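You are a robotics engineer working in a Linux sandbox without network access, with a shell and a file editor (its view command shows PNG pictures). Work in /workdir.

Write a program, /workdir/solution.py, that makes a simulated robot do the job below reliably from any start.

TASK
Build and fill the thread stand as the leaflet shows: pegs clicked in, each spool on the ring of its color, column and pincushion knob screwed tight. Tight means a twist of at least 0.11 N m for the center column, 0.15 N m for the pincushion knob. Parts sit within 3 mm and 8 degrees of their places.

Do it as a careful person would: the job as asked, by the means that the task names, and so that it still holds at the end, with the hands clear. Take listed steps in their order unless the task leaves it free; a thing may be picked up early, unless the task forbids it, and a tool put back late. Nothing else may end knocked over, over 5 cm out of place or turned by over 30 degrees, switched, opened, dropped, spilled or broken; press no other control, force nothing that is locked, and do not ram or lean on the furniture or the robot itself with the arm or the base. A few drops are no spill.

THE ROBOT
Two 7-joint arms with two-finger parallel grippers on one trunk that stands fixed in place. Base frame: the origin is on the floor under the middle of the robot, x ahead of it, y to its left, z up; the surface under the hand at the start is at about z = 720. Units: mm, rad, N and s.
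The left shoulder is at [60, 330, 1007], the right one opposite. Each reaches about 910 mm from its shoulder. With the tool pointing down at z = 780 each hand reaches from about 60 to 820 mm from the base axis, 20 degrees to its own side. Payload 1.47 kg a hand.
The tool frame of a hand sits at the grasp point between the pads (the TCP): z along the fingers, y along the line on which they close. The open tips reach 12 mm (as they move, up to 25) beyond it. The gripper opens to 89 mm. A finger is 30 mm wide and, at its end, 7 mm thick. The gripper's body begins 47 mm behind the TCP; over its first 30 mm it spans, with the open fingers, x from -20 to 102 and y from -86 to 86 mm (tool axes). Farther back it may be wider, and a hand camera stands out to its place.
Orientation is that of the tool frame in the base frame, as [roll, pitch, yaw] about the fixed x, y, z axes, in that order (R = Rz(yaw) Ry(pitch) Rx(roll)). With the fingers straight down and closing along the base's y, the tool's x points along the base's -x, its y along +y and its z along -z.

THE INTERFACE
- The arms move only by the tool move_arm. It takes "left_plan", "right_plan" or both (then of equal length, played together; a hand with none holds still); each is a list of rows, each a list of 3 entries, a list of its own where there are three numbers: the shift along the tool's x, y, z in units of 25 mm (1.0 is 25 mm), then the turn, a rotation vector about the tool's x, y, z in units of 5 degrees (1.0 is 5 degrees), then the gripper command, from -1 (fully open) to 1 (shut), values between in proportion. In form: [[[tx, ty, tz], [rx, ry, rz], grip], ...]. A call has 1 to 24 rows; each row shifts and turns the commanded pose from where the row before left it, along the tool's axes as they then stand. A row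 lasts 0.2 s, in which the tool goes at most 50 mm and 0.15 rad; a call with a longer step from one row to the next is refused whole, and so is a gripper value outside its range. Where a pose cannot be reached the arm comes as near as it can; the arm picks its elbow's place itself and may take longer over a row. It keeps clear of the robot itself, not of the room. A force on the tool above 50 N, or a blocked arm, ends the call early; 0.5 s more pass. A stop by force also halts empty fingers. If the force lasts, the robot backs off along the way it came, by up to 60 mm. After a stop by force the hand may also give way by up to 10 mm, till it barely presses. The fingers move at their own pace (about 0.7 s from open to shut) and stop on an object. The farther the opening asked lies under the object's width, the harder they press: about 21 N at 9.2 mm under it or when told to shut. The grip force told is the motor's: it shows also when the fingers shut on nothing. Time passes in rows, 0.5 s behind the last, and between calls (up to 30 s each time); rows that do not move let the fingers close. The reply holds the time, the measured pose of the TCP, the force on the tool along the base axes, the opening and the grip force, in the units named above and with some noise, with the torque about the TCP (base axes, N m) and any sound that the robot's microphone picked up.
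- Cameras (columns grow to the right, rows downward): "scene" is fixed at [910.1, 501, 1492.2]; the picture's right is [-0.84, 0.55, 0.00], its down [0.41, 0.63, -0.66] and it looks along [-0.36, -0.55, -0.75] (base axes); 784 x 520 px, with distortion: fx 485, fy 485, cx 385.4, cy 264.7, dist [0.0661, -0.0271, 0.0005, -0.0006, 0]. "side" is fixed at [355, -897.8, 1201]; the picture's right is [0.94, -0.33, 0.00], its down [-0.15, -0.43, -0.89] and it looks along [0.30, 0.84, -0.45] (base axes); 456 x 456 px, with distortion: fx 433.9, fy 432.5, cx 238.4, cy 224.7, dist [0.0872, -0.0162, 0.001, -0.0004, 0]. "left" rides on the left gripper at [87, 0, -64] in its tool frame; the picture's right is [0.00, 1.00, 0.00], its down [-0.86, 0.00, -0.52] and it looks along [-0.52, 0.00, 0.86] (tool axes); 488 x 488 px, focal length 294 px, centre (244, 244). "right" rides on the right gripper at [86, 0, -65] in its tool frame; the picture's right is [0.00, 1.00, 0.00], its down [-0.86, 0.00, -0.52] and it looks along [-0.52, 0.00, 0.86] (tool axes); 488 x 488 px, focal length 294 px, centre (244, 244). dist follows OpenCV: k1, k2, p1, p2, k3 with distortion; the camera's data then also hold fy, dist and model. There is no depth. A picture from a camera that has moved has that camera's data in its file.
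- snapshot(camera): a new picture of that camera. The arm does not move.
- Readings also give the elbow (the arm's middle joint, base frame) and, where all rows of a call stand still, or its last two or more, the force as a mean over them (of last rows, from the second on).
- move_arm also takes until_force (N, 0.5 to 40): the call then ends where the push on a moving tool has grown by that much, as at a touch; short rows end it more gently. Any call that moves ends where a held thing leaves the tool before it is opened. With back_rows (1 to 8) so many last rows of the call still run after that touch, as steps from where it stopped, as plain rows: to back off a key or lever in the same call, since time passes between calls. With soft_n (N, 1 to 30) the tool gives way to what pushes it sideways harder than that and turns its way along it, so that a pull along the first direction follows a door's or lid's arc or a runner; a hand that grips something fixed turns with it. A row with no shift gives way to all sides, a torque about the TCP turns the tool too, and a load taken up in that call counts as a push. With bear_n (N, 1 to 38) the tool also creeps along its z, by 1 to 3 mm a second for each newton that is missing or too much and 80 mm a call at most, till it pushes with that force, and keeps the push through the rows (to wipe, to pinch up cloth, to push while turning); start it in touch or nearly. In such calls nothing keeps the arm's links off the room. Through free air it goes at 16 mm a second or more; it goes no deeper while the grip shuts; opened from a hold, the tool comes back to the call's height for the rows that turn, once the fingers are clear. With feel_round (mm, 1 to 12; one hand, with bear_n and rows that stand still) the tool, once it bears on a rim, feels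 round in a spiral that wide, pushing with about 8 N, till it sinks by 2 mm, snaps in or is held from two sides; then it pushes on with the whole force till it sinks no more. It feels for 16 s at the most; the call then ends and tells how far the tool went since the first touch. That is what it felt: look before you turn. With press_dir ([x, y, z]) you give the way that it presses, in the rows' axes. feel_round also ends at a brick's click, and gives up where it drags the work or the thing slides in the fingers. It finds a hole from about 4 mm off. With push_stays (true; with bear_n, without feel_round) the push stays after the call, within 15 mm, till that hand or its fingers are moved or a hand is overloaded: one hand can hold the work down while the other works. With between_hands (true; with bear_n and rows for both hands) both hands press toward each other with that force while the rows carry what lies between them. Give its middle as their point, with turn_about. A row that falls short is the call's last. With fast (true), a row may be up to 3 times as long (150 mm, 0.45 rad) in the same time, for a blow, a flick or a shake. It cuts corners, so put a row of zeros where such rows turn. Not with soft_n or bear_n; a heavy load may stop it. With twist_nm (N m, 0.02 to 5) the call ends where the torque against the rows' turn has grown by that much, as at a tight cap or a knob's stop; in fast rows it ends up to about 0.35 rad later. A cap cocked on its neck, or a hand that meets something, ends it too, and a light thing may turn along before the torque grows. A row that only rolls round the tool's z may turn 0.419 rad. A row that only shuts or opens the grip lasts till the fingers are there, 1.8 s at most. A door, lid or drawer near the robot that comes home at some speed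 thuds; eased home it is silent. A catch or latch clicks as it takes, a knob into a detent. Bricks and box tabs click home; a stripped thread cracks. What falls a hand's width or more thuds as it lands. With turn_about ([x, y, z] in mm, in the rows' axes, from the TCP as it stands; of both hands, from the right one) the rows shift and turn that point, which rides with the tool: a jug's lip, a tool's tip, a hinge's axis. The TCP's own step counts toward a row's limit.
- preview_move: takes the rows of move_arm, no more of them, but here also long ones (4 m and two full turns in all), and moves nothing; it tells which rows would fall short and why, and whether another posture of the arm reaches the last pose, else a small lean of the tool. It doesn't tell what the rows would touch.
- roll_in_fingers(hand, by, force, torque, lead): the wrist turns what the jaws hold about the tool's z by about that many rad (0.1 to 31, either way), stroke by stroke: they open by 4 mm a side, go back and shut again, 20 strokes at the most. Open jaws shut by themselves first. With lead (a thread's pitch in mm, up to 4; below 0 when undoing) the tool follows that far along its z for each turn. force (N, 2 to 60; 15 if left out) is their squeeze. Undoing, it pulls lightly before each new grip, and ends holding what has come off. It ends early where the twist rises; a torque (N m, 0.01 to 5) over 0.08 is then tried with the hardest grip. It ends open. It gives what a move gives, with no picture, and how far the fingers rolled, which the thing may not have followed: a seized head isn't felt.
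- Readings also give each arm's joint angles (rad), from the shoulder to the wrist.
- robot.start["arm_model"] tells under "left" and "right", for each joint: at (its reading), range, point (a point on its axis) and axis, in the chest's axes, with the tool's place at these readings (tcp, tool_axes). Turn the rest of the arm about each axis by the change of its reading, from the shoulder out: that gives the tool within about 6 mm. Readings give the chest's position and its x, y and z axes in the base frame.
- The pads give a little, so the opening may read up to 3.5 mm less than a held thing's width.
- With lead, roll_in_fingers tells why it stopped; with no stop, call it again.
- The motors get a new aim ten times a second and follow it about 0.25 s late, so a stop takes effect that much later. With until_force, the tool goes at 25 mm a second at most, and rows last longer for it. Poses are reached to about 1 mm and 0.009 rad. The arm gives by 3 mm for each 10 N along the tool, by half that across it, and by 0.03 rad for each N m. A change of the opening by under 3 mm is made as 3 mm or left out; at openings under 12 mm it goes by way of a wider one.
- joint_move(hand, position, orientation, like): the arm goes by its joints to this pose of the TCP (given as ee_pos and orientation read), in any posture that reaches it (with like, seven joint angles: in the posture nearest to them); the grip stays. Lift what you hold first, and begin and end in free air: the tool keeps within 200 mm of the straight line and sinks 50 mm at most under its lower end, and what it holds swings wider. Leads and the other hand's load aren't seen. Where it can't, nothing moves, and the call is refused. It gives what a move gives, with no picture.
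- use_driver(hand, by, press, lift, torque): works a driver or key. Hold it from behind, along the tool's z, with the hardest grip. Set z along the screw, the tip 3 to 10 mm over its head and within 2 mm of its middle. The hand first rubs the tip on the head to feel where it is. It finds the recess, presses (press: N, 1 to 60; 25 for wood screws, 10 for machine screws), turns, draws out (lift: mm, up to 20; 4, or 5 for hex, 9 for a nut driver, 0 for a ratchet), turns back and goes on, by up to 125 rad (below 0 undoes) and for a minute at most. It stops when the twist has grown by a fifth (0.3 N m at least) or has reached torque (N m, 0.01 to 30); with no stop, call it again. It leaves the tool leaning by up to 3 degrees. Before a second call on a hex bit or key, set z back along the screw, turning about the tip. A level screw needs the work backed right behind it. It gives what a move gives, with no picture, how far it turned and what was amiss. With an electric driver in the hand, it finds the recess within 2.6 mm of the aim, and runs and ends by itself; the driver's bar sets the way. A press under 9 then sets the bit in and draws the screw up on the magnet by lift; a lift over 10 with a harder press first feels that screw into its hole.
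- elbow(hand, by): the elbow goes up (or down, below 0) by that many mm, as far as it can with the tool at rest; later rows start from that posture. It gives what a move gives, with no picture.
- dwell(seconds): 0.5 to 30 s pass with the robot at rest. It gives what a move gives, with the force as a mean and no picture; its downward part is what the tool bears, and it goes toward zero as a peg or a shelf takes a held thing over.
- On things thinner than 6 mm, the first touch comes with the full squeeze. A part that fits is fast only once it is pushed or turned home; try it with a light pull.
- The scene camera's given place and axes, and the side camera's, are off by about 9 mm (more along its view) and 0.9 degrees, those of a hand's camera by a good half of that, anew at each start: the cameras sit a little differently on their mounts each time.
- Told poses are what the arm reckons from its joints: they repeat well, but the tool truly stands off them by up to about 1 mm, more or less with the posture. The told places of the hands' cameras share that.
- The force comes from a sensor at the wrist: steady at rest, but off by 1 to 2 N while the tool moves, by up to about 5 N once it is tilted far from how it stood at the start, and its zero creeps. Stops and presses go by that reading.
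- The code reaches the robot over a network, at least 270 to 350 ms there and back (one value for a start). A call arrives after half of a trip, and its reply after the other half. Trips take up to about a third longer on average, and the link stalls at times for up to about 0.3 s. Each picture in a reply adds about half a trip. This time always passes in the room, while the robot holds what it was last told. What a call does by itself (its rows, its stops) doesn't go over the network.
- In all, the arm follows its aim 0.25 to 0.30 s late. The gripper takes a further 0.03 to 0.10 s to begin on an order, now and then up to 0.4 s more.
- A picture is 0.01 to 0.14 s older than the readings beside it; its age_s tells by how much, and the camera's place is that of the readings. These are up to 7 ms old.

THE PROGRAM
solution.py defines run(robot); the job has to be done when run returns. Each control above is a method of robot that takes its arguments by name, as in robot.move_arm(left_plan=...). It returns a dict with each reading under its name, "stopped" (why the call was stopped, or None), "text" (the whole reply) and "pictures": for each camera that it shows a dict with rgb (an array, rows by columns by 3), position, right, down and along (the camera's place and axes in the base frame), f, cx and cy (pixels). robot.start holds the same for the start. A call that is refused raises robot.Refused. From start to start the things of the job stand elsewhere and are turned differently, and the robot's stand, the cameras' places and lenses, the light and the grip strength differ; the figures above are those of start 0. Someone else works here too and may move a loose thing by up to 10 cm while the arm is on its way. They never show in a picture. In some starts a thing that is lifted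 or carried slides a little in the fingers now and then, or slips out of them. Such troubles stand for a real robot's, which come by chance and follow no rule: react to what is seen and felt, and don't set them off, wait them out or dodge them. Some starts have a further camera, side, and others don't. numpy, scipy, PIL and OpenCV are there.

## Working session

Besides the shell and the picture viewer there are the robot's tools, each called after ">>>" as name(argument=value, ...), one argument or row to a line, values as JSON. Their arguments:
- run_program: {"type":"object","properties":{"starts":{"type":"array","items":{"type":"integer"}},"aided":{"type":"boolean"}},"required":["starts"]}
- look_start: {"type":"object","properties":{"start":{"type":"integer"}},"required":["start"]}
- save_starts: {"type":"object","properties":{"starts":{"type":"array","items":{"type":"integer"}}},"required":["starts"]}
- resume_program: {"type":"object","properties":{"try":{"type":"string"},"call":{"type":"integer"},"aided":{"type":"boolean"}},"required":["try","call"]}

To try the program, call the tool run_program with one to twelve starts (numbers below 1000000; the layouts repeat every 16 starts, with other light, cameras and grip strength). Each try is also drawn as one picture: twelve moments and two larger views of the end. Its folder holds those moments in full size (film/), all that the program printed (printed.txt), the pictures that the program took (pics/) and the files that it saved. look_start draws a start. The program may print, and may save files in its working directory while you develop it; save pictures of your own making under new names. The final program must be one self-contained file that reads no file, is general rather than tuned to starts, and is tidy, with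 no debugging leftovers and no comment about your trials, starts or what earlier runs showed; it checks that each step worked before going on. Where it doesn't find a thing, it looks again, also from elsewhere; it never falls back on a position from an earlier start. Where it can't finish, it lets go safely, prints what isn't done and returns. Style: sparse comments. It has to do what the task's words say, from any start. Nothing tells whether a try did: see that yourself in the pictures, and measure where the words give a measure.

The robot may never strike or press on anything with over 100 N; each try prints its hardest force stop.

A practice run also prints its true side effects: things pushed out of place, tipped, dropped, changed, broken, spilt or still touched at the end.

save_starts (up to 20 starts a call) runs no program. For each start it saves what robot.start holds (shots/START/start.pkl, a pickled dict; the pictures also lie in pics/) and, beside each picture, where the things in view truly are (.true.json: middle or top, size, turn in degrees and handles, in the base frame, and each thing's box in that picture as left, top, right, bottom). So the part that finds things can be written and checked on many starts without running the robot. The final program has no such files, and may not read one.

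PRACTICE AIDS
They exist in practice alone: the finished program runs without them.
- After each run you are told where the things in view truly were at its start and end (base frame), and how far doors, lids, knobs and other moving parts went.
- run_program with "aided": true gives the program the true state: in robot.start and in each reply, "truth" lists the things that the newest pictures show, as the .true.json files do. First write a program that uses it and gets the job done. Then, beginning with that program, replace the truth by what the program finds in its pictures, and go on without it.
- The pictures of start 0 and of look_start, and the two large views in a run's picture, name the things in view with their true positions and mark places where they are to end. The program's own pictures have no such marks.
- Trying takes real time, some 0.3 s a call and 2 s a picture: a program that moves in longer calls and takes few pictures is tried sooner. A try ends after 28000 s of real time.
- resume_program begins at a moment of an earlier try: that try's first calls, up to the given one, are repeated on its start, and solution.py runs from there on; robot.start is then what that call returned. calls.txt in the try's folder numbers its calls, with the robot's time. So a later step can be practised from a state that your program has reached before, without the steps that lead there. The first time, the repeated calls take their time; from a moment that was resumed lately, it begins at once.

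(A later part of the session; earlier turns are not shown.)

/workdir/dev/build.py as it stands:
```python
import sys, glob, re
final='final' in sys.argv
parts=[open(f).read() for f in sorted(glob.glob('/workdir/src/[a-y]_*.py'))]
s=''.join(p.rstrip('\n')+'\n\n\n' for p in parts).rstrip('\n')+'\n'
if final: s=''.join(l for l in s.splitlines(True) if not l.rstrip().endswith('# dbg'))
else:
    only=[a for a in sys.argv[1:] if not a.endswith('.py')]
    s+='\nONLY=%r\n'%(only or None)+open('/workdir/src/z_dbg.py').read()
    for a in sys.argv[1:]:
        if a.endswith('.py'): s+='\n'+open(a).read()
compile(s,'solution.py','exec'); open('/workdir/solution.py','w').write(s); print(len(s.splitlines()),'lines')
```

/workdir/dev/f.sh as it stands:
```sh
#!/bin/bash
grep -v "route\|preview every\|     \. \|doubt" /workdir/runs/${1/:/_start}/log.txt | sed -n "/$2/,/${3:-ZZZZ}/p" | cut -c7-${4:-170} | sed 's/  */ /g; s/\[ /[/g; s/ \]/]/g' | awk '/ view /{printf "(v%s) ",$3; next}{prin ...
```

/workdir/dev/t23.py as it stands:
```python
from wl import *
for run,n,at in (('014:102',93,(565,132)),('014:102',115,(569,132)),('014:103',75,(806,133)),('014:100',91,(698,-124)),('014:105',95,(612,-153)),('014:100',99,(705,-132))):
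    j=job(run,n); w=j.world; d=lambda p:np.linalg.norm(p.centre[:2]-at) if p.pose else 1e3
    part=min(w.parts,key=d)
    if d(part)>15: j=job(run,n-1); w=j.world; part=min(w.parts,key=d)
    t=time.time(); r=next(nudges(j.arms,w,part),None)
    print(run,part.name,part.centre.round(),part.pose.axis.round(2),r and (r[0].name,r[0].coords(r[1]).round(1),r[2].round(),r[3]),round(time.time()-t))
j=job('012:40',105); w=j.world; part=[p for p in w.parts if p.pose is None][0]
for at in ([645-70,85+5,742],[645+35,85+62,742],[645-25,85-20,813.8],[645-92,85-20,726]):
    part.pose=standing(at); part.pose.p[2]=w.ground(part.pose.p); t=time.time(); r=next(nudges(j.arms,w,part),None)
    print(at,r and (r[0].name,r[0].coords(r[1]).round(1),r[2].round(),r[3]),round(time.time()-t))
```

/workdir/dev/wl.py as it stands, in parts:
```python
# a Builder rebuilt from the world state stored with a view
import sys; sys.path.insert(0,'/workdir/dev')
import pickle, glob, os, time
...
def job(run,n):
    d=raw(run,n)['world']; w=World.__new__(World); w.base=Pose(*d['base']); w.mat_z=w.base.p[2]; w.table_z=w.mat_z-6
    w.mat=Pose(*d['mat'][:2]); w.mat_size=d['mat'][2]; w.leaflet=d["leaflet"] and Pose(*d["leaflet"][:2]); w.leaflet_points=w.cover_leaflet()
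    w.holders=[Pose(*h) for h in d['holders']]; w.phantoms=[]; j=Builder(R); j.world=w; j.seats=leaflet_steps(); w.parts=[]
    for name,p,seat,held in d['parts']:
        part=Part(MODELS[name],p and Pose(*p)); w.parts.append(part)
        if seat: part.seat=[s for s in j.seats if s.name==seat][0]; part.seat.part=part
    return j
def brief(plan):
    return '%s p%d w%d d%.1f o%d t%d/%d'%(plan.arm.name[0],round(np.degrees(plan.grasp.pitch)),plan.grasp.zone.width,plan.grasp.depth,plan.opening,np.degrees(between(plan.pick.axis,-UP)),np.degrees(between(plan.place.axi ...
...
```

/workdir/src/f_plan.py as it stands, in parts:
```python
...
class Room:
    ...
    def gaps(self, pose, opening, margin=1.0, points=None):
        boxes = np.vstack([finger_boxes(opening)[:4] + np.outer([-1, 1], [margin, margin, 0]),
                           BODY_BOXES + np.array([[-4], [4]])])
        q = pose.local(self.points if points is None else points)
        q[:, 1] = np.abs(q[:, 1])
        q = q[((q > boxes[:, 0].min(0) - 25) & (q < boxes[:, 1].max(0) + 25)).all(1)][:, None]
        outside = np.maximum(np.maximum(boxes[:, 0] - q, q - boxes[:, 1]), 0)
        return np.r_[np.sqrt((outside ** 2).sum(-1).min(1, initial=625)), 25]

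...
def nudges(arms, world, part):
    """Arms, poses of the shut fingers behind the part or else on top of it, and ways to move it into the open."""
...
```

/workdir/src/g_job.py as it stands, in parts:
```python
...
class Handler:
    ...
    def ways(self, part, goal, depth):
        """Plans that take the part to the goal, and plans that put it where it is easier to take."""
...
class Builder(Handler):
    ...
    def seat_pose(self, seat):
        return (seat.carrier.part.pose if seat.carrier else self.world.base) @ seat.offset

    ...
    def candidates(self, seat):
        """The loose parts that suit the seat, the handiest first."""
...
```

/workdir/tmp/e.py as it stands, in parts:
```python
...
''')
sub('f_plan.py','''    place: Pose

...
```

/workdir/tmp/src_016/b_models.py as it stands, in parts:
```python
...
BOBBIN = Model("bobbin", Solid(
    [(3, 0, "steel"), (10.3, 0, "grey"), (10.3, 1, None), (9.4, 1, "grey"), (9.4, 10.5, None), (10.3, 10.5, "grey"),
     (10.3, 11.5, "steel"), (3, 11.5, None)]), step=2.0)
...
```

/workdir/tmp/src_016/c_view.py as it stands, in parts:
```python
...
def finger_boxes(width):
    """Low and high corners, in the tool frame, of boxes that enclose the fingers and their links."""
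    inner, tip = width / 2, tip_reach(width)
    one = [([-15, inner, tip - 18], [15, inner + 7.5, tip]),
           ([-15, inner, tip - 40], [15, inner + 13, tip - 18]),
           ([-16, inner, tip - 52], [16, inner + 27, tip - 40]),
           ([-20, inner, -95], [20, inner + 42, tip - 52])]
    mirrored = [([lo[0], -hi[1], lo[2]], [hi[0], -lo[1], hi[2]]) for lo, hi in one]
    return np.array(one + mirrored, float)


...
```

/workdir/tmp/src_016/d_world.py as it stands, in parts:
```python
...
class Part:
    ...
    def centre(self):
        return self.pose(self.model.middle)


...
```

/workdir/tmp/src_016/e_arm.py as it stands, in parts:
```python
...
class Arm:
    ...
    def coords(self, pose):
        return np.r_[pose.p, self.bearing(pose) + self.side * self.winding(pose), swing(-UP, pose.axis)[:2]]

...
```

```bash
cd /workdir && cp -r src tmp/src_018 && python3 - <<'EOF'
import sys; sys.path.insert(0,'/workdir/dev'); from ed import *
sub('c_view.py', '''           ([-15, inner, tip - 40], [15, inner + 13, tip - 18]),
''', '''           ([-9.5, inner, tip - 18], [9.5, inner + 13.3, tip - 8.2]),
           ([-15, inner, tip - 40], [15, inner + 13.3, tip - 18]),
''')
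sub('f_plan.py','finger_boxes(opening)[:4]','finger_boxes(opening)[:5]')
EOF
cat dev/wl.py; ls runs | tail -50
```

```text
# a Builder rebuilt from the world state stored with a view
import sys; sys.path.insert(0,'/workdir/dev')
import pickle, glob, os, time
import numpy as np
for f in sorted(glob.glob('/workdir/src/[a-g]_*.py')): exec(compile(open(f).read(),f,'exec'))
np.set_printoptions(suppress=True,linewidth=200)
log=log_reply=lambda *a:None
Arm.could=lambda *a:True; Handler.make_way=lambda *a:None
MODELS={'peg':PEG,'column':COLUMN,'tier':TIER,'bobbin':BOBBIN,'knob':KNOB,**{c+' spool':m for c,m in SPOOLS.items()}}
class R: start=pickle.load(open('/workdir/shots/0/start.pkl','rb'))
def raw(run,n): return pickle.load(open('/workdir/runs/%s/v%03d.pkl'%(run.replace(':','_start'),int(n)),'rb'))
def view(run,n):
    d=raw(run,n); d['rgb']=cv2.imdecode(d['jpg'],1); return View(d,d['width'],d['mount'],d['white'])
def job(run,n):
    d=raw(run,n)['world']; w=World.__new__(World); w.base=Pose(*d['base']); w.mat_z=w.base.p[2]; w.table_z=w.mat_z-6
    w.mat=Pose(*d['mat'][:2]); w.mat_size=d['mat'][2]; w.leaflet=d["leaflet"] and Pose(*d["leaflet"][:2]); w.leaflet_points=w.cover_leaflet()
    w.holders=[Pose(*h) for h in d['holders']]; w.phantoms=[]; j=Builder(R); j.world=w; j.seats=leaflet_steps(); w.parts=[]
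    for name,p,seat,held in d['parts']:
        part=Part(MODELS[name],p and Pose(*p)); w.parts.append(part)
        if seat: part.seat=[s for s in j.seats if s.name==seat][0]; part.seat.part=part
    return j
def brief(plan):
    return '%s p%d w%d d%.1f o%d t%d/%d'%(plan.arm.name[0],round(np.degrees(plan.grasp.pitch)),plan.grasp.zone.width,plan.grasp.depth,plan.opening,np.degrees(between(plan.pick.axis,-UP)),np.degrees(between(plan.place.axis,-UP)))
def survey_views(run):
    V=[]
    for n in range(1,19):
        if (n-1)%9>=4: continue
        d=raw(run,n); hand=d['hand']; late=next((raw(run,k) for k in range(19,64) if os.path.exists('/workdir/runs/%s/v%03d.pkl'%(run.replace(':','_start'),k)) and raw(run,k)['hand']==hand),d); d['rgb']=cv2.imdecode(d['jpg'],1)
        V.append(View(d,d['width'],late['mount'],late['white']))
    return V
012_start48
012_start50
013_start49
013_start53
013_start54
013_start55
013_start56
013_start57
013_start58
013_start60
013_start62
013_start66
014_start100
014_start102
014_start103
014_start104
014_start105
014_start107
014_start108
014_start109
014_start111
014_start96
014_start97
014_start99
015_start113
015_start114
015_start115
015_start116
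015_start117
015_start118
015_start119
015_start121
015_start122
015_start124
015_start125
015_start126
016_start128
016_start129
016_start130
016_start131
016_start133
016_start135
016_start136
016_start137
016_start139
016_start140
016_start142
016_start143
017_start133
018_start133
```

```bash
cd /workdir/dev && cat > t31.py <<'EOF'
from wl import *
new_boxes=finger_boxes
def old_boxes(width):
    b=new_boxes(width); b[1]=b[0]; b[6]=b[5]; return b
for run in sys.argv[1:]:
    j=job(run,19); w=j.world; out=[]
    for seat in j.seats:
        loose=[p for p in w.parts if p.model is seat.model and not p.seat and p.pose]
        if not loose: out.append('MISSING '+seat.name); continue
        part=j.candidates(seat)[0]; res=[]
        for finger_boxes in (old_boxes,new_boxes):
            r=next(j.ways(part,j.seat_pose(seat),seat.depth),None); res.append(r and brief(r[0])+' F'*r[1])
        if res[0]!=res[1]: out.append('%s: %s -> %s'%(seat.name,*res))
        part.pose,part.seat,seat.part=j.seat_pose(seat),seat,part
    print(run,out,flush=True)
EOF
nproc; ls -d ../runs/01[56]* | sed 's/.*runs\///;s/_start/:/' | xargs -n 6 -P 4 timeout 560 python3 t31.py
```

```text
2
015:113 []
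016:128 ['MISSING purple spool']
016:136 []
016:129 []
015:114 []
016:137 []
015:119 []
015:115 []
016:130 []
015:121 []
015:116 []
016:131 []
016:139 []
015:122 []
015:117 []
016:140 []
015:124 []
016:133 []
015:118 []
016:142 []
015:125 []
016:143 []
015:126 []
```

```bash
cd /workdir/dev && ./f.sh 016:128 'purple spool' | head -20; cat > t32.py <<'EOF'
from wl import *
for run,n in (('016:133',127),('016:133',137),('016:133',149)):
    j=job(run,n); w=j.world; seat=[s for s in j.seats if s.name=='bobbin 4'][0]
    part=[p for p in w.parts if p.model is BOBBIN and not p.seat][0]; part.inspected=True
    t=time.time(); r=next(j.ways(part,j.seat_pose(seat),seat.depth),None); print(part.centre.round(1),r and brief(r[0]),round(time.time()-t))
    r=next(nudges(j.arms,w,part),None); print('  ',r and (r[0].name,r[0].coords(r[1]).round(1),r[2].round(),r[3]),round(time.time()-t))
EOF
python3 t32.py; python3 t23.py
```

```text
 770] ===== purple spool
 770] rss 221 fault at None
(v79) (v80) (v81) (v82) (v83) (v84) (v85) (v86)  797] found purple spool [458.1 83.7 743.6] 10 0.5
 805] plan purple spool right pitch 0 w 30 depth 12.0 open 44 [454.2 82.4 766.3 -1. 0.1 -0.2] [623. 45. 769.1 -1.4 0. -0.]
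(v87)  809] measure purple spool [458.9 84.5 741.6] moved [0.8 0.8 -2.] tilt 15.2 0.62 0.77
 809] SETBACK the purple spool lay otherwise than it had seemed
 809] plan purple spool right pitch 0 w 30 depth 12.0 open 44 [453.2 82.5 763.8 -1. 0.1 -0.3] [623. 45. 769.1 -1.4 0. -0.]
(v88)  813] measure purple spool [459. 82.9 742.3] moved [0.1 -1.6 0.7] tilt 15.1 0.52 0.6
 813] SETBACK the purple spool lay otherwise than it had seemed
 813] plan purple spool right pitch 0 w 30 depth 12.0 open 44 [453. 82.6 764.5 -1.1 0. -0.3] [623. 45. 769.1 -1.4 0. -0.]
(v89)  819] measure purple spool [458.9 82.4 742.7] moved [-0.1 -0.5 0.4] tilt 14.8 0.59 0.75
(v90)  822] measure purple spool [458.8 82.3 742.7] moved [-0.1 -0.1 -0.] tilt 14.3 0.6 0.75
 827] gripped 30.0 [0.2 0. 12.7]
(v91)  831] in hand [0.1 -0. 0.] [-0.006 -0.001 0.] [0.72] slid [-0.2 0. -0.3] [0.05 -0. 0.] 0.63
 835] set down [-0.1 -0. 0.4]
 838] plan purple spool right final pitch 0 w 30 depth 12.0 open 44 [622.9 45. 769.1 -1.4 0. -0.] [587.6 -144.1 785.1 -0. 0. -0.]
(v92)  840] measure purple spool [622.7 45.7 745.5] moved [-0.2 0.7 -0.5] tilt 0.0 0.86 0.86
(v93)  842] measure purple spool [622.8 45.7 745.7] moved [0.1 -0. 0.2] tilt 0.1 0.81 0.77
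 848] gripped 30.0 [0.3 -0.4 13.2]
(v94)  854] carrier base [641.9 -115.3 724.1] 28.1 0.69
[611.1 205.2 731.2] None 4
   ('left', array([615.1, 205.2, 761.7,   5.3,   0. ,  -0. ]), array([45.,  0.,  0.]), True) 12
014:102 peg [565. 132. 729.] [ 0.16  0.99 -0.  ] ('right', array([573.7, 175. , 756.1,  -3.4,  -0.1,  -0.2]), array([  8., -44.,   0.]), False) 9
014:102 peg [569. 132. 729.] [ 0.17  0.99 -0.  ] ('right', array([577.6, 175.2, 755.8,  -3.4,  -0.1,  -0.2]), array([  8., -44.,   0.]), False) 6
014:103 peg [805. 133. 729.] [-0.02  1.   -0.  ] ('left', array([819.4, 126.9, 756.5,   2.2,  -0.4,  -0.3]), array([-42.,  15.,   0.]), False) 1
014:100 peg [ 700. -117.  745.] [ 0.92  0.39 -0.  ] ('right', array([ 682.6, -121.3,  772.2,   -1.2,    0.7,    0.3]), array([  8., -44.,   0.]), False) 5
014:105 peg [ 612. -153.  738.] [0.64 0.73 0.25] ('right', array([ 589.2, -142.4,  756.8,   -4.8,   -0.2,    0. ]), array([ 34., -29.,   0.]), False) 1
014:100 peg [ 706. -132.  745.] [ 0.92  0.39 -0.  ] ('right', array([ 717.1, -109.9,  771.4,   -1.2,    0.2,    0.1]), array([ 23., -39.,   0.]), False) 0
[575, 90, 742] ('right', array([562.7,  88.4, 780.9,   0.2,  -0. ,   0.2]), array([-45.,   0.,   0.]), True) 13
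[680, 147, 742] ('left', array([680. , 151. , 777.9,   4.6,   0. ,  -0. ]), array([23., 39.,  0.]), True) 10
[620, 65, 813.8] ('right', array([617.6,  77.1, 852.7,  -1.3,   0.2,   0.1]), array([-42.,  15.,   0.]), True) 11
[553, 65, 726] ('right', array([544.6,  65.2, 764.9,  -0. ,   0. ,   0.2]), array([-42., -15.,   0.]), True) 13Traceback (most recent call last):
  File "/workdir/dev/t32.py", line 5, in <module>
    t=time.time(); r=next(j.ways(part,j.seat_pose(seat),seat.depth),None); print(part.centre.round(1),r and brief(r[0]),round(time.time()-t))
                     ~~~~^^^^^^^^^^^^^^^^^^^^^^^^^^^^^^^^^^^^^^^^^^^^^^^^
  File "/workdir/src/g_job.py", line 227, in ways
    tilt = min(pose.tilt for pose in either_way_up(part))
                                     ~~~~~~~~~~~~~^^^^^^
  File "/workdir/src/f_plan.py", line 152, in either_way_up
    poses.append(part.pose @ Pose(UP * part.model.height, DOWN))
                 ~~~~~~~~~~^~~~~~~~~~~~~~~~~~~~~~~~~~~~~~~~~~~~
TypeError: unsupported operand type(s) for @: 'NoneType' and 'Pose'
```

```bash
cd /workdir && python3 dev/build.py && rm -rf tmp/src_019 && cp -r src tmp/src_019
```

```text
2130 lines
```

>>> run_program(
  starts=[144,145,146,147,148,150,151,152,154,155,157,159],
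)

```text
start 144: the program ran to its end; ended at 1367 s after 797 calls; force stops 0; side effects: none; picture: runs/019_start144/film.png
truly, at the start (base frame, mm): red wooden spool middle [594.0, -271.0, 748.0], turned 13.0 degrees; orange wooden spool middle [651.0, 77.0, 748.0], turned -70.0 degrees; yellow wooden spool middle [598.0, 304.0, 748.0], turned -108.0 degrees; green wooden spool middle [490.0, -120.0, 748.0], turned 53.0 degrees; blue wooden spool middle [595.0, -395.0, 748.0], turned -180.0 degrees; purple wooden spool middle [460.0, 82.0, 745.0], turned 138.0 degrees; bobbin tier middle [790.0, 191.0, 736.0], turned 11.0 degrees; wound bobbin middle [524.0, 244.0, 732.0], turned 175.0 degrees; wound bobbin middle [581.0, 205.0, 732.0], turned -89.0 degrees; wound bobbin middle [594.0, -488.0, 732.0], turned 107.0 degrees; wound bobbin middle [638.0, -447.0, 732.0], turned 51.0 degrees; center column middle [767.0, -146.0, 737.0], turned -130.0 degrees; spool peg middle [550.0, 35.0, 759.0], turned 180.0 degrees; spool peg middle [550.0, -265.0, 759.0], turned 180.0 degrees; spool peg middle [550.0, 85.0, 759.0], turned 180.0 degrees; spool peg middle [550.0, -315.0, 759.0], turned 180.0 degrees
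truly, at the end (base frame, mm): red wooden spool middle [586.0, -86.0, 764.0], turned 135.0 degrees; orange wooden spool middle [639.0, -53.0, 764.0], turned 1.0 degrees; yellow wooden spool middle [693.0, -84.0, 764.0], turned -46.0 degrees; green wooden spool middle [695.0, -145.0, 764.0], turned -115.0 degrees; blue wooden spool middle [642.0, -178.0, 764.0], turned 2.0 degrees; purple wooden spool middle [588.0, -148.0, 764.0], turned 171.0 degrees; bobbin tier middle [640.0, -115.0, 820.0], turned 4.0 degrees; wound bobbin middle [615.0, -93.0, 821.0], turned -162.0 degrees; wound bobbin middle [662.0, -90.0, 821.0], turned -79.0 degrees; wound bobbin middle [665.0, -137.0, 821.0], turned -176.0 degrees; wound bobbin middle [618.0, -140.0, 821.0], turned 69.0 degrees; center column middle [641.0, -116.0, 789.0], turned -48.0 degrees; spool peg middle [693.0, -83.0, 763.0], turned 147.0 degrees; spool peg middle [588.0, -148.0, 763.0], turned 65.0 degrees; spool peg middle [639.0, -54.0, 763.0], turned 167.0 degrees; spool peg middle [642.0, -178.0, 763.0], turned 36.0 degrees
The thread stand is built and filled.

start 145: the program ran to its end; ended at 1280 s after 689 calls; force stops 0; side effects: none; picture: runs/019_start145/film.png
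truly, at the start (base frame, mm): red wooden spool middle [498.0, -309.0, 748.0], turned 119.0 degrees; orange wooden spool middle [480.0, 169.0, 748.0], turned -145.0 degrees; yellow wooden spool middle [559.0, 378.0, 748.0], turned 81.0 degrees; green wooden spool middle [614.0, -421.0, 748.0], turned 78.0 degrees; blue wooden spool middle [703.0, -338.0, 748.0], turned -71.0 degrees; purple wooden spool middle [604.0, 159.0, 748.0], turned 51.0 degrees; bobbin tier middle [859.0, 288.0, 731.0], turned 163.0 degrees; wound bobbin middle [468.0, 277.0, 729.0], turned -44.0 degrees; wound bobbin middle [535.0, 300.0, 732.0], turned -144.0 degrees; wound bobbin middle [637.0, -360.0, 732.0], turned -102.0 degrees; wound bobbin middle [606.0, -316.0, 732.0], turned -87.0 degrees; center column middle [809.0, -233.0, 732.0], turned 168.0 degrees; spool peg middle [550.0, 135.0, 759.0], turned 180.0 degrees; spool peg middle [550.0, -165.0, 759.0], turned 180.0 degrees; spool peg middle [550.0, 185.0, 759.0], turned 180.0 degrees; spool peg middle [550.0, -215.0, 759.0], turned 180.0 degrees
truly, at the end (base frame, mm): red wooden spool middle [590.0, 13.0, 764.0], turned 170.0 degrees; orange wooden spool middle [643.0, 45.0, 764.0], turned 176.0 degrees; yellow wooden spool middle [698.0, 14.0, 764.0], turned 122.0 degrees; green wooden spool middle [698.0, -48.0, 764.0], turned 58.0 degrees; blue wooden spool middle [645.0, -80.0, 764.0], turned -151.0 degrees; purple wooden spool middle [590.0, -50.0, 764.0], turned -68.0 degrees; bobbin tier middle [644.0, -18.0, 820.0], turned -178.0 degrees; wound bobbin middle [667.0, 7.0, 821.0], turned -19.0 degrees; wound bobbin middle [620.0, 5.0, 821.0], turned -118.0 degrees; wound bobbin middle [669.0, -41.0, 821.0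], turned -129.0 degrees; wound bobbin middle [621.0, -42.0, 821.0], turned -10.0 degrees; center column middle [644.0, -17.0, 789.0], turned -52.0 degrees; spool peg middle [697.0, 14.0, 763.0], turned -121.0 degrees; spool peg middle [590.0, -50.0, 763.0], turned -82.0 degrees; spool peg middle [643.0, 45.0, 763.0], turned -37.0 degrees; spool peg middle [645.0, -80.0, 763.0], turned 41.0 degrees
bobbin 1: the bobbin lay otherwise than it had seemed
bobbin 1: the bobbin lay otherwise than it had seemed
The thread stand is built and filled.

start 146: the program ran to its end; ended at 1282 s after 704 calls; force stops 0; side effects: none; picture: runs/019_start146/film.png
truly, at the start (base frame, mm): red wooden spool middle [512.0, -357.0, 748.0], turned 62.0 degrees; orange wooden spool middle [592.0, -213.0, 748.0], turned -27.0 degrees; yellow wooden spool middle [600.0, 321.0, 748.0], turned -102.0 degrees; green wooden spool middle [568.0, -391.0, 748.0], turned -77.0 degrees; blue wooden spool middle [607.0, -334.0, 748.0], turned -155.0 degrees; purple wooden spool middle [440.0, -65.0, 735.0], turned -82.0 degrees; bobbin tier middle [734.0, 87.0, 737.0], turned -174.0 degrees; wound bobbin middle [490.0, 246.0, 732.0], turned -161.0 degrees; wound bobbin middle [539.0, 223.0, 732.0], turned -91.0 degrees; wound bobbin middle [681.0, -391.0, 732.0], turned 61.0 degrees; wound bobbin middle [653.0, -441.0, 732.0], turned 158.0 degrees; center column middle [750.0, -470.0, 738.0], turned -23.0 degrees; spool peg middle [550.0, 85.0, 759.0], turned 180.0 degrees; spool peg middle [550.0, -215.0, 759.0], turned 180.0 degrees; spool peg middle [550.0, 135.0, 759.0], turned 180.0 degrees; spool peg middle [550.0, -265.0, 759.0], turned 180.0 degrees
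truly, at the end (base frame, mm): red wooden spool middle [593.0, -32.0, 764.0], turned 170.0 degrees; orange wooden spool middle [648.0, -3.0, 764.0], turned -78.0 degrees; yellow wooden spool middle [701.0, -35.0, 764.0], turned -43.0 degrees; green wooden spool middle [697.0, -98.0, 764.0], turned -138.0 degrees; blue wooden spool middle [644.0, -127.0, 764.0], turned 84.0 degrees; purple wooden spool middle [591.0, -94.0, 764.0], turned -126.0 degrees; bobbin tier middle [646.0, -65.0, 820.0], turned 178.0 degrees; wound bobbin middle [623.0, -40.0, 821.0], turned -98.0 degrees; wound bobbin middle [670.0, -42.0, 821.0], turned -177.0 degrees; wound bobbin middle [621.0, -87.0, 821.0], turned 41.0 degrees; wound bobbin middle [669.0, -89.0, 821.0], turned -135.0 degrees; center column middle [645.0, -65.0, 789.0], turned -7.0 degrees; spool peg middle [700.0, -35.0, 763.0], turned 126.0 degrees; spool peg middle [591.0, -94.0, 763.0], turned -2.0 degrees; spool peg middle [647.0, -3.0, 763.0], turned -32.0 degrees; spool peg middle [643.0, -127.0, 763.0], turned 28.0 degrees
pincushion knob: the knob lay otherwise than it had seemed
The thread stand is built and filled.

start 147: the program ran to its end; ended at 1306 s after 720 calls; force stops 0; side effects: none; picture: runs/019_start147/film.png
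truly, at the start (base frame, mm): red wooden spool middle [493.0, -7.0, 748.0], turned -165.0 degrees; orange wooden spool middle [492.0, -65.0, 748.0], turned -31.0 degrees; yellow wooden spool middle [588.0, 205.0, 748.0], turned 37.0 degrees; green wooden spool middle [520.0, -399.0, 748.0], turned 10.0 degrees; blue wooden spool middle [604.0, -388.0, 748.0], turned 10.0 degrees; purple wooden spool middle [439.0, 125.0, 735.0], turned 94.0 degrees; bobbin tier middle [715.0, 125.0, 737.0], turned -90.0 degrees; wound bobbin middle [659.0, 227.0, 732.0], turned -119.0 degrees; wound bobbin middle [579.0, 334.0, 732.0], turned 67.0 degrees; wound bobbin middle [668.0, -400.0, 732.0], turned -47.0 degrees; wound bobbin middle [639.0, -465.0, 732.0], turned 167.0 degrees; center column middle [740.0, -282.0, 738.0], turned -56.0 degrees; spool peg middle [550.0, 85.0, 759.0], turned 180.0 degrees; spool peg middle [550.0, -215.0, 759.0], turned 180.0 degrees; spool peg middle [550.0, 135.0, 759.0], turned 180.0 degrees; spool peg middle [550.0, -265.0, 759.0], turned 180.0 degrees
truly, at the end (base frame, mm): red wooden spool middle [590.0, -33.0, 764.0], turned -147.0 degrees; orange wooden spool middle [645.0, -4.0, 764.0], turned -4.0 degrees; yellow wooden spool middle [698.0, -37.0, 764.0], turned 6.0 degrees; green wooden spool middle [695.0, -99.0, 764.0], turned -61.0 degrees; blue wooden spool middle [641.0, -129.0, 764.0], turned -81.0 degrees; purple wooden spool middle [588.0, -96.0, 764.0], turned -162.0 degrees; bobbin tier middle [643.0, -66.0, 820.0], turned -91.0 degrees; wound bobbin middle [667.0, -42.0, 821.0], turned 170.0 degrees; wound bobbin middle [620.0, -41.0, 821.0], turned 57.0 degrees; wound bobbin middle [619.0, -89.0, 821.0], turned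 -53.0 degrees; wound bobbin middle [666.0, -90.0, 821.0], turned -133.0 degrees; center column middle [643.0, -67.0, 789.0], turned -164.0 degrees; spool peg middle [698.0, -37.0, 763.0], turned 157.0 degrees; spool peg middle [588.0, -96.0, 763.0], turned -66.0 degrees; spool peg middle [645.0, -5.0, 763.0], turned 167.0 degrees; spool peg middle [641.0, -129.0, 763.0], turned 51.0 degrees
bobbin 1: the bobbin wasn't where it had been seen
The thread stand is built and filled.

start 148: the program ran to its end; ended at 1398 s after 798 calls; force stops 0; side effects: none; picture: runs/019_start148/film.png
truly, at the start (base frame, mm): red wooden spool middle [651.0, -303.0, 748.0], turned -115.0 degrees; orange wooden spool middle [451.0, 22.0, 735.0], turned -86.0 degrees; yellow wooden spool middle [682.0, 322.0, 748.0], turned 121.0 degrees; green wooden spool middle [439.0, -346.0, 735.0], turned -93.0 degrees; blue wooden spool middle [602.0, -424.0, 748.0], turned -25.0 degrees; purple wooden spool middle [492.0, 121.0, 748.0], turned -56.0 degrees; bobbin tier middle [814.0, 170.0, 735.0], turned -109.0 degrees; wound bobbin middle [601.0, 248.0, 732.0], turned -96.0 degrees; wound bobbin middle [596.0, 293.0, 732.0], turned 82.0 degrees; wound bobbin middle [730.0, -399.0, 732.0], turned 149.0 degrees; wound bobbin middle [652.0, -461.0, 732.0], turned 94.0 degrees; center column middle [737.0, 83.0, 738.0], turned 45.0 degrees; spool peg middle [550.0, 35.0, 759.0], turned 180.0 degrees; spool peg middle [550.0, -265.0, 759.0], turned 180.0 degrees; spool peg middle [550.0, 85.0, 759.0], turned 180.0 degrees; spool peg middle [550.0, -315.0, 759.0], turned 180.0 degrees
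truly, at the end (base frame, mm): red wooden spool middle [596.0, -75.0, 764.0], turned -9.0 degrees; orange wooden spool middle [652.0, -48.0, 764.0], turned -42.0 degrees; yellow wooden spool middle [702.0, -83.0, 764.0], turned 176.0 degrees; green wooden spool middle [698.0, -145.0, 764.0], turned 31.0 degrees; blue wooden spool middle [642.0, -172.0, 764.0], turned -149.0 degrees; purple wooden spool middle [591.0, -137.0, 764.0], turned -40.0 degrees; bobbin tier middle [647.0, -110.0, 820.0], turned -94.0 degrees; wound bobbin middle [673.0, -87.0, 821.0], turned -20.0 degrees; wound bobbin middle [625.0, -84.0, 821.0], turned 113.0 degrees; wound bobbin middle [622.0, -132.0, 821.0], turned 85.0 degrees; wound bobbin middle [669.0, -135.0, 821.0], turned 140.0 degrees; center column middle [647.0, -111.0, 789.0], turned -135.0 degrees; spool peg middle [702.0, -84.0, 763.0], turned 138.0 degrees; spool peg middle [591.0, -137.0, 763.0], turned -67.0 degrees; spool peg middle [651.0, -49.0, 763.0], turned 163.0 degrees; spool peg middle [642.0, -172.0, 763.0], turned 27.0 degrees
orange spool: the orange spool lay otherwise than it had seemed
pincushion knob: the knob lay otherwise than it had seemed
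The thread stand is built and filled.

start 150: the program ran to its end; ended at 1401 s after 745 calls; force stops 0; side effects: none; picture: runs/019_start150/film.png
truly, at the start (base frame, mm): red wooden spool middle [563.0, -409.0, 748.0], turned -84.0 degrees; orange wooden spool middle [497.0, -180.0, 748.0], turned 121.0 degrees; yellow wooden spool middle [732.0, 326.0, 748.0], turned -72.0 degrees; green wooden spool middle [634.0, -305.0, 748.0], turned -69.0 degrees; blue wooden spool middle [630.0, -365.0, 748.0], turned -90.0 degrees; purple wooden spool middle [603.0, 93.0, 748.0], turned -45.0 degrees; bobbin tier middle [715.0, 125.0, 737.0], turned -90.0 degrees; wound bobbin middle [740.0, 202.0, 732.0], turned -161.0 degrees; wound bobbin middle [489.0, 208.0, 732.0], turned -162.0 degrees; wound bobbin middle [703.0, -339.0, 732.0], turned -153.0 degrees; wound bobbin middle [663.0, -414.0, 732.0], turned 25.0 degrees; center column middle [761.0, -385.0, 738.0], turned -64.0 degrees; spool peg middle [550.0, 85.0, 759.0], turned 180.0 degrees; spool peg middle [550.0, -215.0, 759.0], turned 180.0 degrees; spool peg middle [550.0, 135.0, 759.0], turned 180.0 degrees; spool peg middle [550.0, -265.0, 759.0], turned 180.0 degrees
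truly, at the end (base frame, mm): red wooden spool middle [590.0, -35.0, 764.0], turned -13.0 degrees; orange wooden spool middle [645.0, -4.0, 764.0], turned 131.0 degrees; yellow wooden spool middle [699.0, -35.0, 764.0], turned -11.0 degrees; green wooden spool middle [697.0, -97.0, 764.0], turned -140.0 degrees; blue wooden spool middle [645.0, -128.0, 764.0], turned 140.0 degrees; purple wooden spool middle [591.0, -97.0, 764.0], turned -64.0 degrees; bobbin tier middle [644.0, -65.0, 820.0], turned -89.0 degrees; wound bobbin middle [668.0, -40.0, 821.0], turned 138.0 degrees; wound bobbin middle [620.0, -42.0, 821.0], turned -164.0 degrees; wound bobbin middle [621.0, -89.0, 821.0], turned -130.0 degrees; wound bobbin middle [669.0, -88.0, 821.0], turned 83.0 degrees; center column middle [644.0, -66.0, 789.0], turned -178.0 degrees; spool peg middle [698.0, -35.0, 763.0], turned 69.0 degrees; spool peg middle [591.0, -97.0, 763.0], turned -74.0 degrees; spool peg middle [644.0, -4.0, 763.0], turned -30.0 degrees; spool peg middle [644.0, -128.0, 763.0], turned 52.0 degrees
peg at red: the left arm didn't get there: stopped in row 5 (left hand): the held thing left the tool; the commanded pose is now the measured one
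The thread stand is built and filled.

start 151: the program ran to its end; ended at 1279 s after 702 calls; force stops 0; side effects: none; picture: runs/019_start151/film.png
truly, at the start (base frame, mm): red wooden spool middle [550.0, -228.0, 748.0], turned -4.0 degrees; orange wooden spool middle [645.0, 183.0, 748.0], turned 168.0 degrees; yellow wooden spool middle [590.0, 348.0, 748.0], turned -93.0 degrees; green wooden spool middle [646.0, -380.0, 748.0], turned -162.0 degrees; blue wooden spool middle [740.0, -256.0, 748.0], turned -61.0 degrees; purple wooden spool middle [654.0, 247.0, 748.0], turned -54.0 degrees; bobbin tier middle [792.0, 240.0, 737.0], turned 93.0 degrees; wound bobbin middle [789.0, 343.0, 732.0], turned 8.0 degrees; wound bobbin middle [596.0, 414.0, 732.0], turned 98.0 degrees; wound bobbin middle [667.0, -314.0, 732.0], turned 158.0 degrees; wound bobbin middle [706.0, -314.0, 732.0], turned -19.0 degrees; center column middle [741.0, -140.0, 738.0], turned -157.0 degrees; spool peg middle [600.0, 185.0, 759.0], turned 180.0 degrees; spool peg middle [600.0, -115.0, 759.0], turned 180.0 degrees; spool peg middle [600.0, 235.0, 759.0], turned 180.0 degrees; spool peg middle [600.0, -165.0, 759.0], turned 180.0 degrees
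truly, at the end (base frame, mm): red wooden spool middle [650.0, 65.0, 764.0], turned 104.0 degrees; orange wooden spool middle [704.0, 95.0, 764.0], turned 15.0 degrees; yellow wooden spool middle [757.0, 61.0, 764.0], turned -36.0 degrees; green wooden spool middle [754.0, 0.0, 764.0], turned 136.0 degrees; blue wooden spool middle [699.0, -30.0, 764.0], turned 167.0 degrees; purple wooden spool middle [647.0, 3.0, 764.0], turned -37.0 degrees; bobbin tier middle [702.0, 32.0, 820.0], turned 88.0 degrees; wound bobbin middle [727.0, 55.0, 821.0], turned -10.0 degrees; wound bobbin middle [679.0, 57.0, 821.0], turned 71.0 degrees; wound bobbin middle [726.0, 8.0, 821.0], turned 90.0 degrees; wound bobbin middle [678.0, 9.0, 821.0], turned 13.0 degrees; center column middle [701.0, 32.0, 789.0], turned -71.0 degrees; spool peg middle [756.0, 61.0, 763.0], turned -167.0 degrees; spool peg middle [646.0, 3.0, 763.0], turned -92.0 degrees; spool peg middle [704.0, 94.0, 763.0], turned -37.0 degrees; spool peg middle [699.0, -30.0, 763.0], turned 36.0 degrees
The thread stand is built and filled.

start 152: the program ran to its end; ended at 1354 s after 731 calls; force stops 0; side effects: none; picture: runs/019_start152/film.png
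truly, at the start (base frame, mm): red wooden spool middle [628.0, -327.0, 748.0], turned -92.0 degrees; orange wooden spool middle [497.0, 288.0, 748.0], turned 42.0 degrees; yellow wooden spool middle [553.0, 449.0, 748.0], turned -152.0 degrees; green wooden spool middle [539.0, -263.0, 748.0], turned -49.0 degrees; blue wooden spool middle [610.0, -245.0, 748.0], turned -70.0 degrees; purple wooden spool middle [451.0, 189.0, 735.0], turned -85.0 degrees; bobbin tier middle [715.0, 275.0, 737.0], turned -90.0 degrees; wound bobbin middle [703.0, 536.0, 726.0], turned 128.0 degrees; wound bobbin middle [690.0, 348.0, 732.0], turned 16.0 degrees; wound bobbin middle [607.0, -192.0, 732.0], turned 122.0 degrees; wound bobbin middle [726.0, -315.0, 732.0], turned -112.0 degrees; center column middle [677.0, -60.0, 738.0], turned 129.0 degrees; spool peg middle [550.0, 235.0, 759.0], turned 180.0 degrees; spool peg middle [550.0, -65.0, 759.0], turned 180.0 degrees; spool peg middle [550.0, 285.0, 759.0], turned 180.0 degrees; spool peg middle [550.0, -115.0, 759.0], turned 180.0 degrees
truly, at the end (base frame, mm): red wooden spool middle [589.0, 115.0, 764.0], turned 97.0 degrees; orange wooden spool middle [644.0, 145.0, 764.0], turned 121.0 degrees; yellow wooden spool middle [697.0, 114.0, 764.0], turned -132.0 degrees; green wooden spool middle [695.0, 52.0, 764.0], turned -120.0 degrees; blue wooden spool middle [641.0, 21.0, 764.0], turned 170.0 degrees; purple wooden spool middle [588.0, 52.0, 764.0], turned -16.0 degrees; bobbin tier middle [643.0, 83.0, 820.0], turned -91.0 degrees; wound bobbin middle [620.0, 107.0, 821.0], turned 132.0 degrees; wound bobbin middle [668.0, 107.0, 821.0], turned -18.0 degrees; wound bobbin middle [619.0, 60.0, 821.0],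 turned 67.0 degrees; wound bobbin middle [666.0, 59.0, 821.0], turned -176.0 degrees; center column middle [642.0, 83.0, 789.0], turned 38.0 degrees; spool peg middle [696.0, 114.0, 763.0], turned -112.0 degrees; spool peg middle [588.0, 53.0, 763.0], turned 159.0 degrees; spool peg middle [643.0, 145.0, 763.0], turned -39.0 degrees; spool peg middle [642.0, 21.0, 763.0], turned -169.0 degrees
bobbin 2: the bobbin lay otherwise than it had seemed
The thread stand is built and filled.

start 154: the program ran to its end; ended at 1269 s after 702 calls; force stops 0; side effects: none; picture: runs/019_start154/film.png
truly, at the start (base frame, mm): red wooden spool middle [487.0, -45.0, 748.0], turned -179.0 degrees; orange wooden spool middle [609.0, 108.0, 748.0], turned 47.0 degrees; yellow wooden spool middle [743.0, 338.0, 748.0], turned 54.0 degrees; green wooden spool middle [633.0, -490.0, 735.0], turned 9.0 degrees; blue wooden spool middle [699.0, -294.0, 748.0], turned -13.0 degrees; purple wooden spool middle [461.0, 167.0, 745.0], turned 121.0 degrees; bobbin tier middle [662.0, 232.0, 737.0], turned -141.0 degrees; wound bobbin middle [537.0, 305.0, 732.0], turned -41.0 degrees; wound bobbin middle [628.0, 344.0, 732.0], turned -172.0 degrees; wound bobbin middle [588.0, -333.0, 732.0], turned -15.0 degrees; wound bobbin middle [648.0, -327.0, 732.0], turned -99.0 degrees; center column middle [764.0, -301.0, 737.0], turned -113.0 degrees; spool peg middle [550.0, 135.0, 759.0], turned 180.0 degrees; spool peg middle [550.0, -165.0, 759.0], turned 180.0 degrees; spool peg middle [550.0, 185.0, 759.0], turned 180.0 degrees; spool peg middle [550.0, -215.0, 759.0], turned 180.0 degrees
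truly, at the end (base frame, mm): red wooden spool middle [591.0, 17.0, 764.0], turned -159.0 degrees; orange wooden spool middle [644.0, 47.0, 764.0], turned 47.0 degrees; yellow wooden spool middle [698.0, 16.0, 764.0], turned 94.0 degrees; green wooden spool middle [698.0, -46.0, 764.0], turned -19.0 degrees; blue wooden spool middle [644.0, -77.0, 764.0], turned -123.0 degrees; purple wooden spool middle [591.0, -46.0, 764.0], turned 142.0 degrees; bobbin tier middle [645.0, -15.0, 820.0], turned -179.0 degrees; wound bobbin middle [668.0, 9.0, 821.0], turned -92.0 degrees; wound bobbin middle [621.0, 8.0, 821.0], turned -166.0 degrees; wound bobbin middle [669.0, -38.0, 821.0], turned 48.0 degrees; wound bobbin middle [622.0, -39.0, 821.0], turned -74.0 degrees; center column middle [644.0, -15.0, 789.0], turned 60.0 degrees; spool peg middle [698.0, 15.0, 763.0], turned -91.0 degrees; spool peg middle [590.0, -46.0, 763.0], turned -67.0 degrees; spool peg middle [645.0, 47.0, 763.0], turned -40.0 degrees; spool peg middle [644.0, -77.0, 763.0], turned 30.0 degrees
purple spool: the purple spool wasn't where it had been seen
purple spool: the purple spool lay otherwise than it had seemed
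The thread stand is built and filled.

start 155: the program ran to its end; ended at 1351 s after 732 calls; force stops 0; side effects: none; picture: runs/019_start155/film.png
truly, at the start (base frame, mm): red wooden spool middle [442.0, -182.0, 735.0], turned -83.0 degrees; orange wooden spool middle [518.0, 96.0, 748.0], turned -165.0 degrees; yellow wooden spool middle [681.0, 356.0, 748.0], turned 107.0 degrees; green wooden spool middle [541.0, -348.0, 748.0], turned -138.0 degrees; blue wooden spool middle [688.0, -321.0, 748.0], turned 97.0 degrees; purple wooden spool middle [620.0, 220.0, 748.0], turned -117.0 degrees; bobbin tier middle [791.0, 273.0, 736.0], turned 38.0 degrees; wound bobbin middle [517.0, 257.0, 732.0], turned 18.0 degrees; wound bobbin middle [572.0, 387.0, 732.0], turned 125.0 degrees; wound bobbin middle [654.0, -408.0, 732.0], turned -153.0 degrees; wound bobbin middle [679.0, -368.0, 732.0], turned -78.0 degrees; center column middle [767.0, -17.0, 737.0], turned -39.0 degrees; spool peg middle [550.0, 135.0, 759.0], turned 180.0 degrees; spool peg middle [550.0, -165.0, 759.0], turned 180.0 degrees; spool peg middle [550.0, 185.0, 759.0], turned 180.0 degrees; spool peg middle [550.0, -215.0, 759.0], turned 180.0 degrees
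truly, at the end (base frame, mm): red wooden spool middle [591.0, 14.0, 764.0], turned -29.0 degrees; orange wooden spool middle [646.0, 45.0, 764.0], turned 15.0 degrees; yellow wooden spool middle [698.0, 13.0, 764.0], turned 156.0 degrees; green wooden spool middle [699.0, -49.0, 764.0], turned -174.0 degrees; blue wooden spool middle [644.0, -80.0, 764.0], turned -33.0 degrees; purple wooden spool middle [591.0, -48.0, 764.0], turned -177.0 degrees; bobbin tier middle [645.0, -18.0, 820.0], turned 3.0 degrees; wound bobbin middle [668.0, 7.0, 821.0], turned -64.0 degrees; wound bobbin middle [620.0, 5.0, 821.0], turned 41.0 degrees; wound bobbin middle [670.0, -40.0, 821.0], turned -94.0 degrees; wound bobbin middle [622.0, -42.0, 821.0], turned -71.0 degrees; center column middle [645.0, -18.0, 789.0], turned 92.0 degrees; spool peg middle [698.0, 13.0, 763.0], turned -60.0 degrees; spool peg middle [591.0, -49.0, 763.0], turned -90.0 degrees; spool peg middle [645.0, 44.0, 763.0], turned -39.0 degrees; spool peg middle [644.0, -80.0, 763.0], turned 45.0 degrees
bobbin 2: the left arm didn't get there: stopped in row 10 (left hand): the held thing left the tool; the commanded pose is now the measured one
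The thread stand is built and filled.

start 157: the program ran to its end; ended at 1314 s after 756 calls; force stops 0; side effects: none; picture: runs/019_start157/film.png
truly, at the start (base frame, mm): red wooden spool middle [449.0, -372.0, 735.0], turned 91.0 degrees; orange wooden spool middle [599.0, 92.0, 748.0], turned 170.0 degrees; yellow wooden spool middle [678.0, 337.0, 748.0], turned -106.0 degrees; green wooden spool middle [482.0, -309.0, 748.0], turned -93.0 degrees; blue wooden spool middle [697.0, -448.0, 748.0], turned -41.0 degrees; purple wooden spool middle [449.0, 61.0, 735.0], turned -90.0 degrees; bobbin tier middle [730.0, 139.0, 737.0], turned 77.0 degrees; wound bobbin middle [555.0, 249.0, 732.0], turned 43.0 degrees; wound bobbin middle [761.0, 270.0, 732.0], turned -4.0 degrees; wound bobbin middle [591.0, -374.0, 732.0], turned -178.0 degrees; wound bobbin middle [708.0, -363.0, 732.0], turned 116.0 degrees; center column middle [664.0, -200.0, 738.0], turned 101.0 degrees; spool peg middle [550.0, 85.0, 759.0], turned 180.0 degrees; spool peg middle [550.0, -215.0, 759.0], turned 180.0 degrees; spool peg middle [550.0, 135.0, 759.0], turned 180.0 degrees; spool peg middle [550.0, -265.0, 759.0], turned 180.0 degrees
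truly, at the end (base frame, mm): red wooden spool middle [588.0, -43.0, 764.0], turned -116.0 degrees; orange wooden spool middle [643.0, -12.0, 764.0], turned 109.0 degrees; yellow wooden spool middle [697.0, -44.0, 764.0], turned -47.0 degrees; green wooden spool middle [695.0, -105.0, 764.0], turned -167.0 degrees; blue wooden spool middle [642.0, -136.0, 764.0], turned -152.0 degrees; purple wooden spool middle [589.0, -105.0, 764.0], turned -40.0 degrees; bobbin tier middle [643.0, -74.0, 820.0], turned 91.0 degrees; wound bobbin middle [667.0, -50.0, 821.0], turned -41.0 degrees; wound bobbin middle [619.0, -51.0, 821.0], turned 15.0 degrees; wound bobbin middle [667.0, -98.0, 821.0], turned -114.0 degrees; wound bobbin middle [620.0, -98.0, 821.0], turned 141.0 degrees; center column middle [643.0, -74.0, 789.0], turned -82.0 degrees; spool peg middle [697.0, -43.0, 763.0], turned 170.0 degrees; spool peg middle [589.0, -105.0, 763.0], turned -84.0 degrees; spool peg middle [643.0, -12.0, 763.0], turned -38.0 degrees; spool peg middle [642.0, -136.0, 763.0], turned 52.0 degrees
pincushion knob: the knob lay otherwise than it had seemed
The thread stand is built and filled.

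start 159: the program ran to its end; ended at 1367 s after 738 calls; force stops 0; side effects: none; picture: runs/019_start159/film.png
truly, at the start (base frame, mm): red wooden spool middle [443.0, -22.0, 735.0], turned -81.0 degrees; orange wooden spool middle [605.0, -79.0, 748.0], turned -4.0 degrees; yellow wooden spool middle [533.0, 383.0, 748.0], turned -69.0 degrees; green wooden spool middle [494.0, 141.0, 748.0], turned -173.0 degrees; blue wooden spool middle [639.0, -277.0, 748.0], turned 46.0 degrees; purple wooden spool middle [603.0, 231.0, 748.0], turned -45.0 degrees; bobbin tier middle [780.0, 385.0, 737.0], turned -123.0 degrees; wound bobbin middle [616.0, 441.0, 732.0], turned 130.0 degrees; wound bobbin middle [678.0, 416.0, 732.0], turned -11.0 degrees; wound bobbin middle [650.0, -217.0, 732.0], turned 149.0 degrees; wound bobbin middle [592.0, -237.0, 732.0], turned 92.0 degrees; center column middle [761.0, -94.0, 737.0], turned 127.0 degrees; spool peg middle [550.0, 235.0, 759.0], turned 180.0 degrees; spool peg middle [550.0, -65.0, 759.0], turned 180.0 degrees; spool peg middle [550.0, 285.0, 759.0], turned 180.0 degrees; spool peg middle [550.0, -115.0, 759.0], turned 180.0 degrees
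truly, at the end (base frame, mm): red wooden spool middle [585.0, 115.0, 764.0], turned 162.0 degrees; orange wooden spool middle [639.0, 147.0, 764.0], turned -113.0 degrees; yellow wooden spool middle [693.0, 117.0, 764.0], turned -8.0 degrees; green wooden spool middle [694.0, 55.0, 764.0], turned -122.0 degrees; blue wooden spool middle [641.0, 23.0, 764.0], turned -83.0 degrees; purple wooden spool middle [586.0, 52.0, 764.0], turned 176.0 degrees; bobbin tier middle [640.0, 85.0, 820.0], turned -180.0 degrees; wound bobbin middle [616.0, 108.0, 821.0], turned 126.0 degrees; wound bobbin middle [664.0, 108.0, 821.0], turned -36.0 degrees; wound bobbin middle [616.0, 61.0, 821.0], turned 153.0 degrees; wound bobbin middle [664.0, 61.0, 821.0], turned 39.0 degrees; center column middle [639.0, 85.0, 789.0], turned 19.0 degrees; spool peg middle [693.0, 116.0, 763.0], turned -171.0 degrees; spool peg middle [586.0, 53.0, 763.0], turned 168.0 degrees; spool peg middle [639.0, 147.0, 763.0], turned -51.0 degrees; spool peg middle [640.0, 23.0, 763.0], turned -167.0 degrees
peg at red: the left arm didn't get there: stopped in row 9 (left hand): the held thing left the tool; the commanded pose is now the measured one
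pincushion knob: the knob lay otherwise than it had seemed
The thread stand is built and filled.
```

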